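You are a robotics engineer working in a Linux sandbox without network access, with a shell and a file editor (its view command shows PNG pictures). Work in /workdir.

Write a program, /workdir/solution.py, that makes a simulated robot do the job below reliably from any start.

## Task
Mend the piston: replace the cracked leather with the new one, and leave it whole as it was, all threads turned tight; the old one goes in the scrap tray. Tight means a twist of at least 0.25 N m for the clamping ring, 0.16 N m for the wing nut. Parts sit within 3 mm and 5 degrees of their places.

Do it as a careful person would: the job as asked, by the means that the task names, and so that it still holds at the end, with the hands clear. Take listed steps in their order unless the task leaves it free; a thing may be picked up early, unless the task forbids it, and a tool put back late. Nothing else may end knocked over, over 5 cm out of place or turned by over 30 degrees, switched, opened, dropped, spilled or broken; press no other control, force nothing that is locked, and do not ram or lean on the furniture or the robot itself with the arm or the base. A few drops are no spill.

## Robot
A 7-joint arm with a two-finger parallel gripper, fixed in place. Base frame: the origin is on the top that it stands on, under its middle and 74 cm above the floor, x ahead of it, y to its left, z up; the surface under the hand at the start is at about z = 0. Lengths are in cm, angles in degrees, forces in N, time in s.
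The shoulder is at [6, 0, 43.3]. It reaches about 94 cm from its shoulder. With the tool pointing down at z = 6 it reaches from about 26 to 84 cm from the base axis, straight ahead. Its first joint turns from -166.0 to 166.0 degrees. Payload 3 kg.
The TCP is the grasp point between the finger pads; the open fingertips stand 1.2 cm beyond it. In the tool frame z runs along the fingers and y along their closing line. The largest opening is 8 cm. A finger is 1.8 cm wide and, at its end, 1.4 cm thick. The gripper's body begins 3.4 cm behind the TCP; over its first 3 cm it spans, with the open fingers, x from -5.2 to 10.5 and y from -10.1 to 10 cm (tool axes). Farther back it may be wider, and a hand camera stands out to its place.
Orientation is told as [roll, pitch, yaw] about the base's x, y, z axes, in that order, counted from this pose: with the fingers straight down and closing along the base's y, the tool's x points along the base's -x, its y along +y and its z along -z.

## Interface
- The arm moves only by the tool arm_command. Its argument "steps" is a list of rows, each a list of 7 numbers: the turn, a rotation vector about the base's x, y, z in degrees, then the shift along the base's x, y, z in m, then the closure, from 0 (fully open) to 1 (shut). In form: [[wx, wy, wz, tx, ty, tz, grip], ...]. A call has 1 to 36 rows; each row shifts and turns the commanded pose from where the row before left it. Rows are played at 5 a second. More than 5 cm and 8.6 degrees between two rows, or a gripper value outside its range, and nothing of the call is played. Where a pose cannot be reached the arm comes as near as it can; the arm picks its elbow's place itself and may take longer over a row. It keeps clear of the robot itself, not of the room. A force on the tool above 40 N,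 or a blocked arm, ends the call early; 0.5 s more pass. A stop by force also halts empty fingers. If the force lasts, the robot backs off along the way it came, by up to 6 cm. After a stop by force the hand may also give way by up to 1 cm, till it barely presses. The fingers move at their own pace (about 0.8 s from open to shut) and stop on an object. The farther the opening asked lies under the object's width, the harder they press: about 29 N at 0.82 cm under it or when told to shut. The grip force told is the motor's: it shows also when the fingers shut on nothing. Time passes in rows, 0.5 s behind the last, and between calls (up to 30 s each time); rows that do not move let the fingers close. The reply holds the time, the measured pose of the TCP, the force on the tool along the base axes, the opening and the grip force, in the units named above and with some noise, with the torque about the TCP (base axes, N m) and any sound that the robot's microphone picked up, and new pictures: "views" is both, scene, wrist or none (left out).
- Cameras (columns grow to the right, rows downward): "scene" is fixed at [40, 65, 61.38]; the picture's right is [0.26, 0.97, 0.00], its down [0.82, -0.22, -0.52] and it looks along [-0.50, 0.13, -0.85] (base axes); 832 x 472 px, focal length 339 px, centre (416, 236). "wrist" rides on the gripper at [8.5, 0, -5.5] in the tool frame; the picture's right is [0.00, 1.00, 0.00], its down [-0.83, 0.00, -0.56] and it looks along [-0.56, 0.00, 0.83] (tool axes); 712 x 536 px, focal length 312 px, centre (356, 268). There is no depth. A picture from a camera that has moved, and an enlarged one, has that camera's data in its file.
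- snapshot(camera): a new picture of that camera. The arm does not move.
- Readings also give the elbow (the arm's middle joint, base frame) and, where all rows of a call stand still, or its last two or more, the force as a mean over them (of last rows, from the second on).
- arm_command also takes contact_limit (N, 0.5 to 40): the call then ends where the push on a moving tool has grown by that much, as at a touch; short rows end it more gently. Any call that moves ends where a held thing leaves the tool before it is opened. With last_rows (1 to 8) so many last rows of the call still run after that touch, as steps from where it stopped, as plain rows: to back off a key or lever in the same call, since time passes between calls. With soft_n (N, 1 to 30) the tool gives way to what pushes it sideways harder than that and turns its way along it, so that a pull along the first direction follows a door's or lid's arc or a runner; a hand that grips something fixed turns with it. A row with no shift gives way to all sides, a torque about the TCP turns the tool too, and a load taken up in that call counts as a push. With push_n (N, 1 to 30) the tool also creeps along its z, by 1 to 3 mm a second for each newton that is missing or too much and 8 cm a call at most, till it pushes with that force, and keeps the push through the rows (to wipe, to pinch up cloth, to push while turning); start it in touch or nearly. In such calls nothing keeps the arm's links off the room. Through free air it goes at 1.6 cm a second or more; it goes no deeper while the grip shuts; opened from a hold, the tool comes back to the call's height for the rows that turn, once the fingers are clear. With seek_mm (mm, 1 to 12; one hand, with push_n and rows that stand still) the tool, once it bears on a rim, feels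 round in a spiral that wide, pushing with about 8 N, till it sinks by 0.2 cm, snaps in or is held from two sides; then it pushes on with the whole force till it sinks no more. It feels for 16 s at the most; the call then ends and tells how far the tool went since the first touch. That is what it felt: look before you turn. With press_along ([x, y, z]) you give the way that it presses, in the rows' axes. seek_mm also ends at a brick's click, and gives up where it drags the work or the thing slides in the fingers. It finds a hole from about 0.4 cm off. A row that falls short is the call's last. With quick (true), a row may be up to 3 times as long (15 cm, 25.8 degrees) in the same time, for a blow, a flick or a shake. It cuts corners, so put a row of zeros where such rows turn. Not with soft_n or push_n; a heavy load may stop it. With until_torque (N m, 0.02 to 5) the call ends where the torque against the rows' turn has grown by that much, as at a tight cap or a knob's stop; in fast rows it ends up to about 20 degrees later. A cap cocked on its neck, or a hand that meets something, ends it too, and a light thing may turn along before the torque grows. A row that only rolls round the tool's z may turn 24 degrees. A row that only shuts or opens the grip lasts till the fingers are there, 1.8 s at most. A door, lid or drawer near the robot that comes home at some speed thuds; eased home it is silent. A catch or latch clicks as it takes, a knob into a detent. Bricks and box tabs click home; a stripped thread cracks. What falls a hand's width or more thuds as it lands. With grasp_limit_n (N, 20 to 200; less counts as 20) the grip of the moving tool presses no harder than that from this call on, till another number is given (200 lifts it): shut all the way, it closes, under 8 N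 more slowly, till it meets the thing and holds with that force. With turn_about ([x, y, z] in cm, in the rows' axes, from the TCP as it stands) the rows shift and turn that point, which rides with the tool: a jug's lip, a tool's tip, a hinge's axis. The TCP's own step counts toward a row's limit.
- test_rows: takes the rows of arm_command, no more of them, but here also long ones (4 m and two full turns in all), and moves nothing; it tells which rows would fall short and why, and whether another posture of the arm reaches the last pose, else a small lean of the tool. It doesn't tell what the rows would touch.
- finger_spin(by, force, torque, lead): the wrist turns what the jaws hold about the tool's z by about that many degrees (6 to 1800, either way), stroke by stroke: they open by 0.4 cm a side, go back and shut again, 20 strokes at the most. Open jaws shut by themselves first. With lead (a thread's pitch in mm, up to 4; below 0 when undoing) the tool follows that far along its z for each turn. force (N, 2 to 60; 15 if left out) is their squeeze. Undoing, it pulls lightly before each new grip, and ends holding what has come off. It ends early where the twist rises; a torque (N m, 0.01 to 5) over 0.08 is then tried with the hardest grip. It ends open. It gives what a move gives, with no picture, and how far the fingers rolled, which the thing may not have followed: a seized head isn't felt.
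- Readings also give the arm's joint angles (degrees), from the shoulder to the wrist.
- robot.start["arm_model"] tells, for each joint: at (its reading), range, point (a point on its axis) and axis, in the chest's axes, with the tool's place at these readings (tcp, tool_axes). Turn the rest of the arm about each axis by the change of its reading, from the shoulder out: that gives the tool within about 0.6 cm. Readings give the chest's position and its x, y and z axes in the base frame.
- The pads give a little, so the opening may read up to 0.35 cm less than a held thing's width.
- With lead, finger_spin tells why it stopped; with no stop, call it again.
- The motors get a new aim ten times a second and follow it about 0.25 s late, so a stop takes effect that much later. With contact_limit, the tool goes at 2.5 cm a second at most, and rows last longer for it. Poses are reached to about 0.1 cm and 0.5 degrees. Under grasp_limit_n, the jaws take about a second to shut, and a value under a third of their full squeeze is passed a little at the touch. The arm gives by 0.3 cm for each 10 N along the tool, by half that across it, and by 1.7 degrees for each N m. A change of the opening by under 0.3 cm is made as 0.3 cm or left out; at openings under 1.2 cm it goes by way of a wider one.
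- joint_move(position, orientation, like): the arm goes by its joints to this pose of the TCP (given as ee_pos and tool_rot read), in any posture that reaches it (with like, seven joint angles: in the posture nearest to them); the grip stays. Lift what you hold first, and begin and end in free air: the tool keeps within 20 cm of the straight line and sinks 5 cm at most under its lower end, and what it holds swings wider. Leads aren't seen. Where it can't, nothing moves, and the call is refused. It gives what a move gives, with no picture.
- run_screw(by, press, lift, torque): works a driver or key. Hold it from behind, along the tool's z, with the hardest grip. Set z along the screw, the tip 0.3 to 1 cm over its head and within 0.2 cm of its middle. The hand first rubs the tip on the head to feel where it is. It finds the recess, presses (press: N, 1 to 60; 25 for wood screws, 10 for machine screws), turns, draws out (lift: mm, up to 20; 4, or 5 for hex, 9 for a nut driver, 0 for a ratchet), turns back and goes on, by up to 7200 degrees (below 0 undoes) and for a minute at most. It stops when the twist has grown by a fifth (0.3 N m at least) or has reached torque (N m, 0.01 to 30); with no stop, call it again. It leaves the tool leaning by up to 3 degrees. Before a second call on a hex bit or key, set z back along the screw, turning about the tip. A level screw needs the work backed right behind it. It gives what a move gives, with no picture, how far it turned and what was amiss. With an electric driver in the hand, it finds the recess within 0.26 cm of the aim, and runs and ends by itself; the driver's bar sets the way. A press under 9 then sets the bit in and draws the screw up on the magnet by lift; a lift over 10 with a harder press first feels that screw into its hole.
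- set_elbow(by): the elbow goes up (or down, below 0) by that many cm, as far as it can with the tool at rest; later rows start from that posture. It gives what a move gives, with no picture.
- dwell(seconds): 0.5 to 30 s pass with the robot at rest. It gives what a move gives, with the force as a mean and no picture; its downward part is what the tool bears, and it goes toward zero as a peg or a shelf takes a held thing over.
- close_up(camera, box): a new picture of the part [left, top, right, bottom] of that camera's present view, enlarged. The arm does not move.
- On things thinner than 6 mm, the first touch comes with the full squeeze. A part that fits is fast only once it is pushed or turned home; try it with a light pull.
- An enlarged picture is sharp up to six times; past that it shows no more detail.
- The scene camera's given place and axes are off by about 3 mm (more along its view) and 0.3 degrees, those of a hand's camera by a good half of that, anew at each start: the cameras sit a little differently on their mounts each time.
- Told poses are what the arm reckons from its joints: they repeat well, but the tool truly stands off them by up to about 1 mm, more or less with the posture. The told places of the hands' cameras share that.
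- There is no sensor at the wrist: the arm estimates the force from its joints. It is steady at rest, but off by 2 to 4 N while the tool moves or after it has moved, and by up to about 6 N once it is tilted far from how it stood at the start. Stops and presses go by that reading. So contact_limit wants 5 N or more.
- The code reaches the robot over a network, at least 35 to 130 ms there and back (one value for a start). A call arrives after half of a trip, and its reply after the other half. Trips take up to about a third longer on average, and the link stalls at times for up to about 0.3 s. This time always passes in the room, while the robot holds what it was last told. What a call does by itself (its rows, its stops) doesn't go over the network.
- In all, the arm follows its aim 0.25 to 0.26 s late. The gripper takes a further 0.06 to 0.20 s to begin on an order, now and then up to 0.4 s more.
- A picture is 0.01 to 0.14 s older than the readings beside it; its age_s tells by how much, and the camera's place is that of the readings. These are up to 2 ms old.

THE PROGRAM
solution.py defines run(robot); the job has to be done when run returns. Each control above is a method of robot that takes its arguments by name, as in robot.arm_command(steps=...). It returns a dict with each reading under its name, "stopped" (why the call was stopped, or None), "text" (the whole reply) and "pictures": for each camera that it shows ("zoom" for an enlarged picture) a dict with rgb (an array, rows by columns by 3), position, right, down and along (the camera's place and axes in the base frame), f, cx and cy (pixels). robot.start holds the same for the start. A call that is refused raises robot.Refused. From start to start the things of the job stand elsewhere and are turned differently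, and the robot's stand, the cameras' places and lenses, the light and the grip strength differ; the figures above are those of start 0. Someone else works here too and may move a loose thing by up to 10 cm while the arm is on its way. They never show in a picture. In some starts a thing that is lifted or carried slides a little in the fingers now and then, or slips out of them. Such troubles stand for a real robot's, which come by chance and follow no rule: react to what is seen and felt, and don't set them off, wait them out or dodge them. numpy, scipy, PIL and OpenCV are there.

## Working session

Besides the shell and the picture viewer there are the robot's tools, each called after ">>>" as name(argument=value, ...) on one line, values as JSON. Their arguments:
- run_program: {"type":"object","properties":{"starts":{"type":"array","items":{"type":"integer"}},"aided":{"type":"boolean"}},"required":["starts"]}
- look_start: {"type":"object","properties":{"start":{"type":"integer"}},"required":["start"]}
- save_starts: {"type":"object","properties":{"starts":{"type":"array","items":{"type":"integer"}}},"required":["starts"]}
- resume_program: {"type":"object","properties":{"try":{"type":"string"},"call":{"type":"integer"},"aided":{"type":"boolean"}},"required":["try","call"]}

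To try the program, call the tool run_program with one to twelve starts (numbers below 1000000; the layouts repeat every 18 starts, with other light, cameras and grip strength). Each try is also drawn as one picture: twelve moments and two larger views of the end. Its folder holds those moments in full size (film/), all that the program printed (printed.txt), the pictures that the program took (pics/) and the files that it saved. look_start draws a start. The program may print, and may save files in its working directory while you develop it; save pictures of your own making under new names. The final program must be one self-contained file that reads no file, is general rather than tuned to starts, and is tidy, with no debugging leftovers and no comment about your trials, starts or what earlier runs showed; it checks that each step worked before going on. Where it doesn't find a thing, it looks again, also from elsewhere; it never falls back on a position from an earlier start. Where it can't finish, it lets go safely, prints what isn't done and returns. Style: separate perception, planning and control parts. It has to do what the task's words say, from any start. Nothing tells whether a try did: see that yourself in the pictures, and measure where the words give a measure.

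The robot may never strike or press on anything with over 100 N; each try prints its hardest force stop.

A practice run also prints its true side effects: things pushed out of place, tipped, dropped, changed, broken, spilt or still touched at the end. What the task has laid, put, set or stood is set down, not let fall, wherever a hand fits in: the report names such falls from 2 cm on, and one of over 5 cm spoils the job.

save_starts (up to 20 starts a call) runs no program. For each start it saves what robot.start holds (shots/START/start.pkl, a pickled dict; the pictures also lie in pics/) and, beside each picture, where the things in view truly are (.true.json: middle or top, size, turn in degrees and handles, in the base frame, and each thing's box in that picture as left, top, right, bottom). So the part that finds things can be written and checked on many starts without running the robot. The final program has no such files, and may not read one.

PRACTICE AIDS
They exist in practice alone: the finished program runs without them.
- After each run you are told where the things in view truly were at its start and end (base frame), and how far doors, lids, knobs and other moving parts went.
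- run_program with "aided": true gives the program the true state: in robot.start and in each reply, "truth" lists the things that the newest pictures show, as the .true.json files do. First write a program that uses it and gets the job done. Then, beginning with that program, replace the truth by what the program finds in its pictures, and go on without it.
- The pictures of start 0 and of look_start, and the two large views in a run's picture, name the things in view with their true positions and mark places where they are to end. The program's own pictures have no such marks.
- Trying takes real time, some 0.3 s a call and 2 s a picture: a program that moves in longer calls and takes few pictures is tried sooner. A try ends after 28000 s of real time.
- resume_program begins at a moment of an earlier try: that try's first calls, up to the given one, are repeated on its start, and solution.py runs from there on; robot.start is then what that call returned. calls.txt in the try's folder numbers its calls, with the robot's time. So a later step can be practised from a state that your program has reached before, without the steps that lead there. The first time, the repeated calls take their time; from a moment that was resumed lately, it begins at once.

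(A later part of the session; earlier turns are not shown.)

```bash
cd /workdir && for s in 1036 1038 1040 1034; do echo == $s; ls runs/047_start$s/pics | grep png | tr '\n' ' '; echo; done
python3 - <<'EOF'
import glob, cv2, numpy as np, os
for s in (1036,1038,1040):
    fs=[f for f in sorted(glob.glob(f'/workdir/runs/047_start{s}/pics/*_zoom.png'))][5:]
    tiles=[]
    for f in fs:
        im=cv2.resize(cv2.imread(f),(237,178),interpolation=cv2.INTER_AREA)
        cv2.putText(im,os.path.basename(f)[:3],(3,14),0,0.5,(0,255,255),1)
        tiles.append(im)
    while len(tiles)%7: tiles.append(np.zeros_like(tiles[0]))
    cv2.imwrite(f'/workdir/data/m_{s}.png',np.vstack([np.hstack(tiles[i:i+7]) for i in range(0,len(tiles),7)]))
EOF
```

```text
== 1036
000_scene.png 000_wrist.png 005_wrist.png 009_wrist.png 012_wrist.png 016_wrist.png 020_zoom.png 024_zoom.png 029_zoom.png 033_zoom.png 036_zoom.png 041_zoom.png 121_zoom.png 130_zoom.png 143_zoom.png 152_zoom.png 165_zoom.png 174_zoom.png 265_zoom.png 274_zoom.png 287_wrist.png 298_wrist.png 299_zoom.png 303_zoom.png 313_zoom.png 321_zoom.png 326_zoom.png 335_zoom.png 341_zoom.png 346_zoom.png 351_wrist.png 354_wrist.png 357_wrist.png 360_wrist.png 363_zoom.png 367_zoom.png 375_zoom.png 385_zoom.png 483_zoom.png 487_zoom.png 497_zoom.png 501_zoom.png 507_wrist.png 510_wrist.png 513_wrist.png 516_wrist.png 519_zoom.png 522_zoom.png 526_zoom.png 536_zoom.png 543_zoom.png 548_zoom.png 557_zoom.png 565_zoom.png 570_zoom.png 579_zoom.png 670_zoom.png 
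== 1038
000_scene.png 000_wrist.png 005_wrist.png 009_wrist.png 013_wrist.png 016_wrist.png 020_zoom.png 024_zoom.png 029_zoom.png 033_zoom.png 036_zoom.png 041_zoom.png 126_zoom.png 130_zoom.png 135_wrist.png 139_wrist.png 142_wrist.png 145_wrist.png 149_zoom.png 153_zoom.png 175_zoom.png 179_zoom.png 184_zoom.png 196_zoom.png 206_zoom.png 218_zoom.png 226_zoom.png 322_zoom.png 332_zoom.png 344_wrist.png 355_wrist.png 356_zoom.png 360_zoom.png 370_zoom.png 378_zoom.png 383_zoom.png 392_zoom.png 404_zoom.png 414_zoom.png 417_zoom.png 422_zoom.png 431_zoom.png 521_zoom.png 525_zoom.png 535_zoom.png 544_zoom.png 548_zoom.png 552_wrist.png 556_zoom.png 566_zoom.png 573_zoom.png 577_zoom.png 587_zoom.png 680_zoom.png 
== 1040
000_scene.png 000_wrist.png 004_wrist.png 008_wrist.png 011_wrist.png 015_wrist.png 019_zoom.png 023_zoom.png 028_zoom.png 032_zoom.png 035_zoom.png 040_zoom.png 117_zoom.png 127_zoom.png 139_zoom.png 149_zoom.png 164_zoom.png 168_zoom.png 173_wrist.png 176_wrist.png 180_wrist.png 183_wrist.png 186_zoom.png 190_zoom.png 203_zoom.png 207_zoom.png 212_wrist.png 215_wrist.png 219_wrist.png 222_wrist.png 225_zoom.png 228_zoom.png 248_zoom.png 252_zoom.png 259_zoom.png 354_zoom.png 362_zoom.png 375_wrist.png 385_wrist.png 386_zoom.png 391_zoom.png 400_zoom.png 409_zoom.png 413_zoom.png 422_zoom.png 527_zoom.png 531_zoom.png 541_zoom.png 548_zoom.png 552_zoom.png 561_zoom.png 569_zoom.png 574_zoom.png 583_zoom.png 670_zoom.png 
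== 1034
000_scene.png 000_wrist.png 004_wrist.png 008_wrist.png 011_wrist.png 015_wrist.png 019_zoom.png 023_zoom.png 028_zoom.png 032_zoom.png 035_zoom.png 040_zoom.png 119_zoom.png 128_zoom.png 141_zoom.png 150_zoom.png 162_zoom.png 173_zoom.png 270_zoom.png 279_zoom.png 292_wrist.png 303_wrist.png 304_zoom.png 308_zoom.png 318_zoom.png 327_zoom.png 331_zoom.png 340_zoom.png 438_zoom.png 443_zoom.png 452_zoom.png 460_zoom.png 465_zoom.png 476_zoom.png 479_zoom.png 484_wrist.png 487_wrist.png 490_wrist.png 493_wrist.png 496_zoom.png 499_zoom.png 507_zoom.png 516_zoom.png 523_zoom.png 528_zoom.png 538_zoom.png 631_zoom.png 
```

View /workdir/data/m_1036.png

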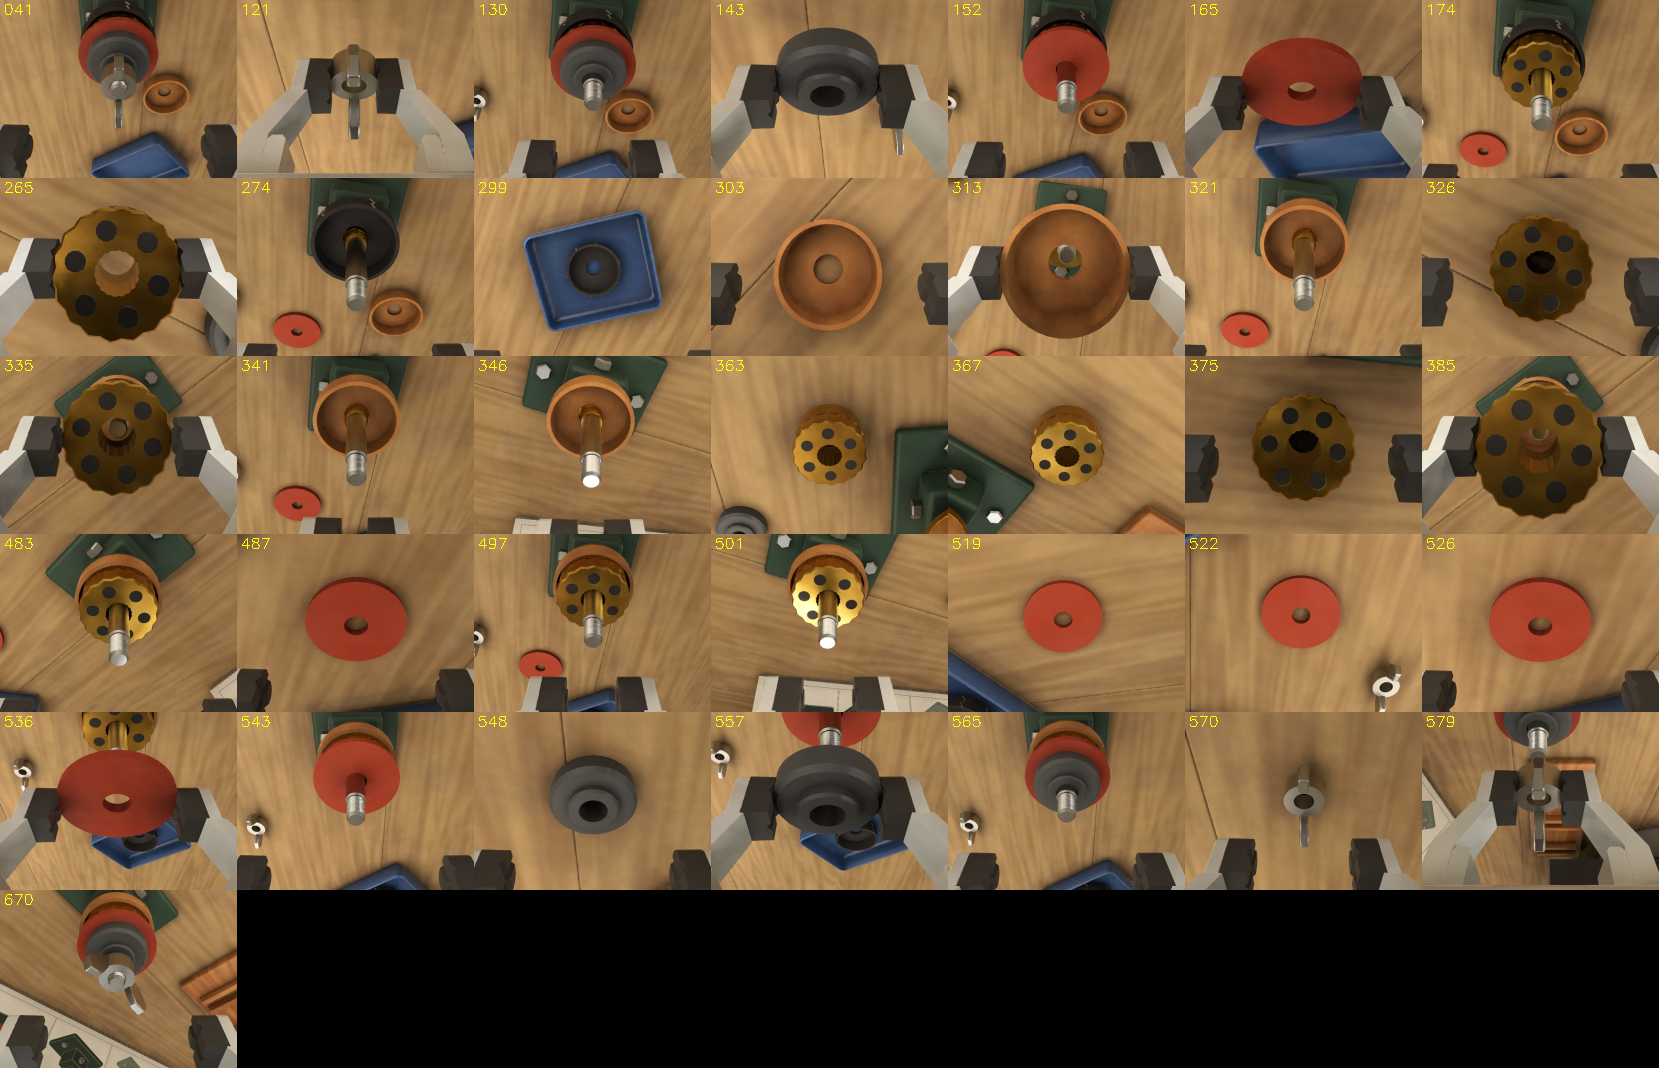

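View /workdir/data/m_1038.png

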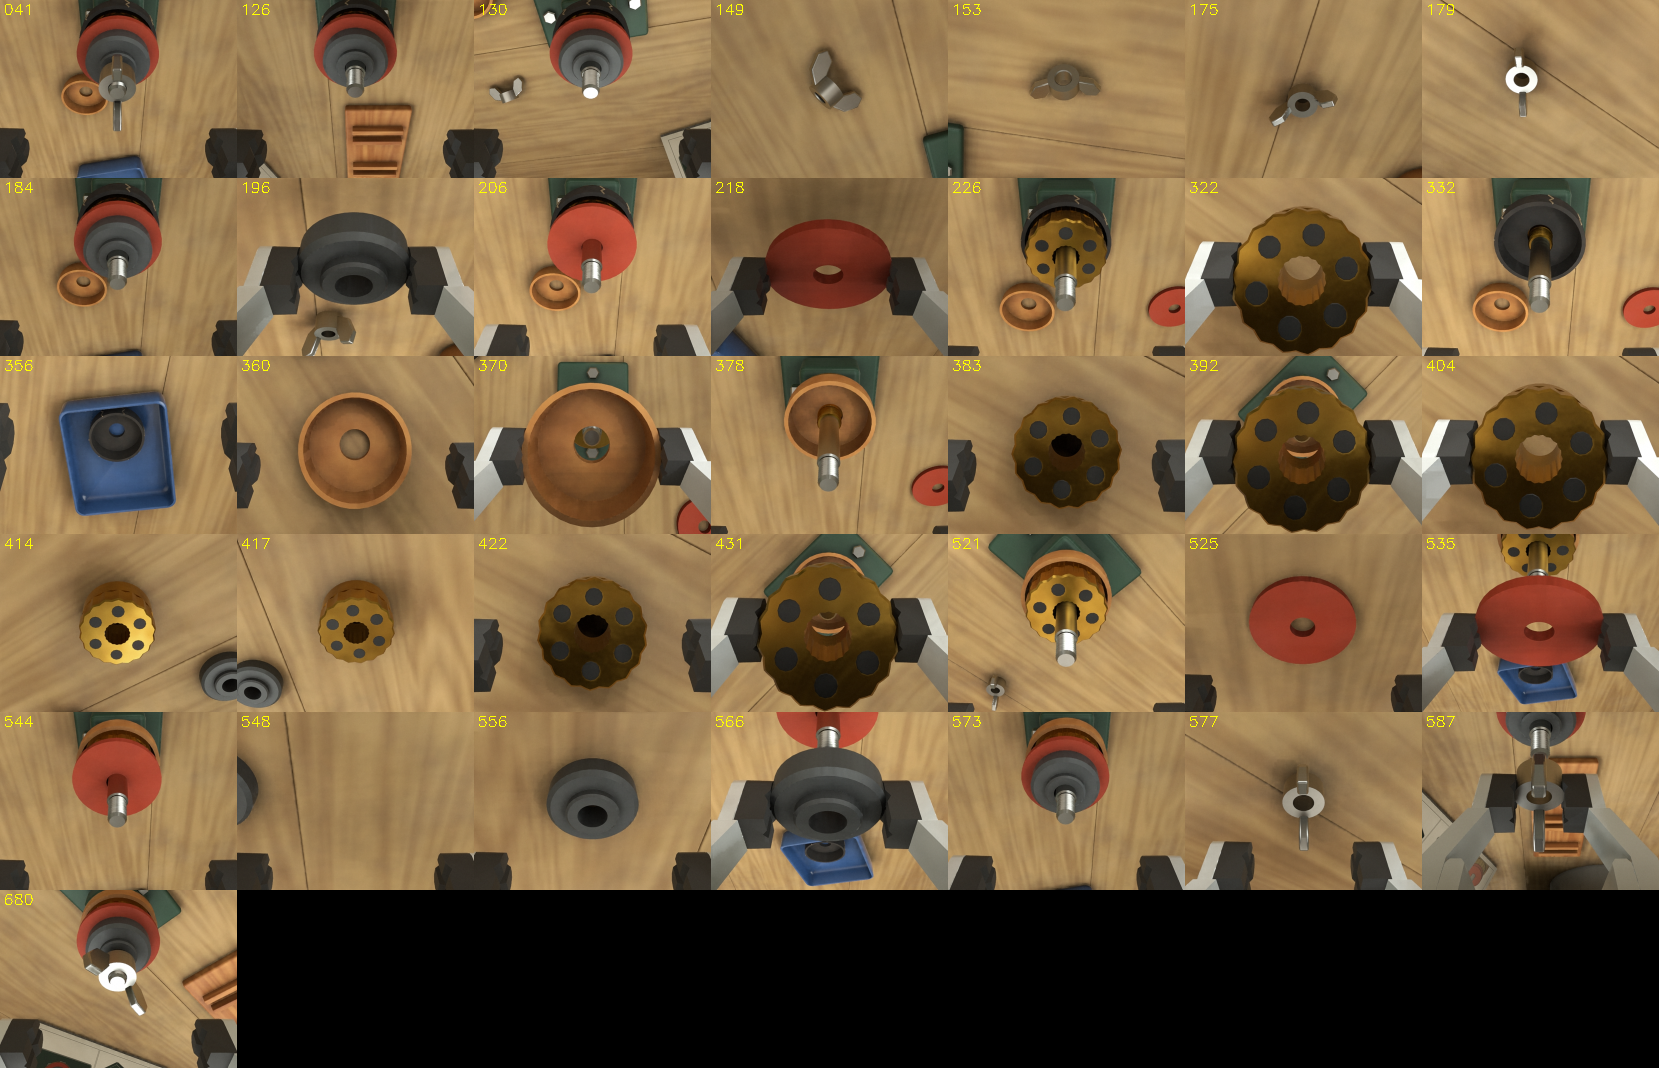

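View /workdir/data/m_1040.png

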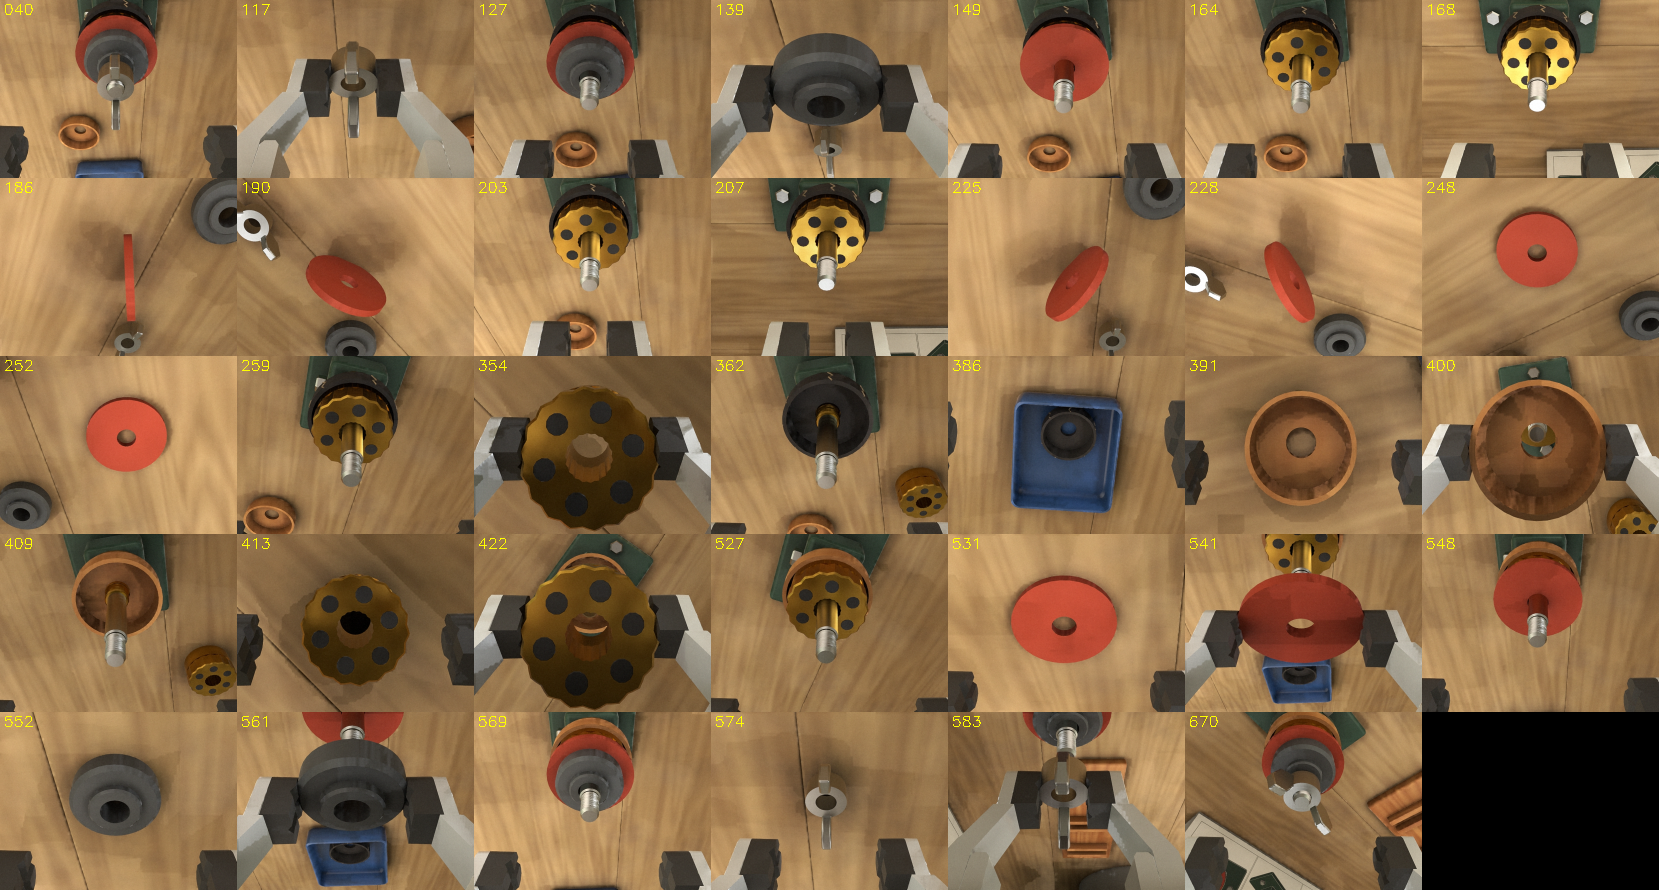

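```bash
cd /workdir && md5sum solution.py runs/047_start1043/solution.py runs/045_start1020/solution.py && grep -n "truth\|pickle\|imread\|imwrite\|[^._]open(\|print(" solution.py; python3 -m pyflakes solution.py 2>&1 | head; cat runs/045_*/printed.txt runs/047_*/printed.txt | grep "Trying\|Stopped" | sort | uniq -c; grep -l slipped runs/045_*/printed.txt runs/047_*/printed.txt | wc -l; for p in "clamping ring" "wing nut"; do grep -h "The $p is tight" runs/045_*/printed.txt runs/047_*/printed.txt | grep -o "[0-9]\.[0-9]*" | sort -n | sed -n '1p;$p' | tr '\n' ' '; echo $p; done
```

```text
ffa3296b4f7331250aa328f108244fd5  solution.py
ffa3296b4f7331250aa328f108244fd5  runs/047_start1043/solution.py
ffa3296b4f7331250aa328f108244fd5  runs/045_start1020/solution.py
1070:    def open(self, width=FULL_OPENING):
1217:                    print(f"Trying again because {self.trouble}.")
1500:                print(f"The {part.name} is tight: it bears a twist of {felt:.2f} N m.")
1748:            print(f"Stopped because {trouble}. Not done: " + "; ".join(name for name, _, _ in steps[index:]) + ".")
1754:    print("The piston has its new leather, and the cracked one is in the scrap tray.")
python3.13: No module named pyflakes
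      1 Trying again because the clamping ring has not taken its thread.
      1 Trying again because the clamping ring sits badly in the fingers.
      1 Trying again because the fingers did not get hold of the valve rubber.
      1 Trying again because the fingers did not get hold of the valve weight.
      9 Trying again because the part slipped from the fingers.
8
0.61 0.87 clamping ring
0.59 1.43 wing nut
```

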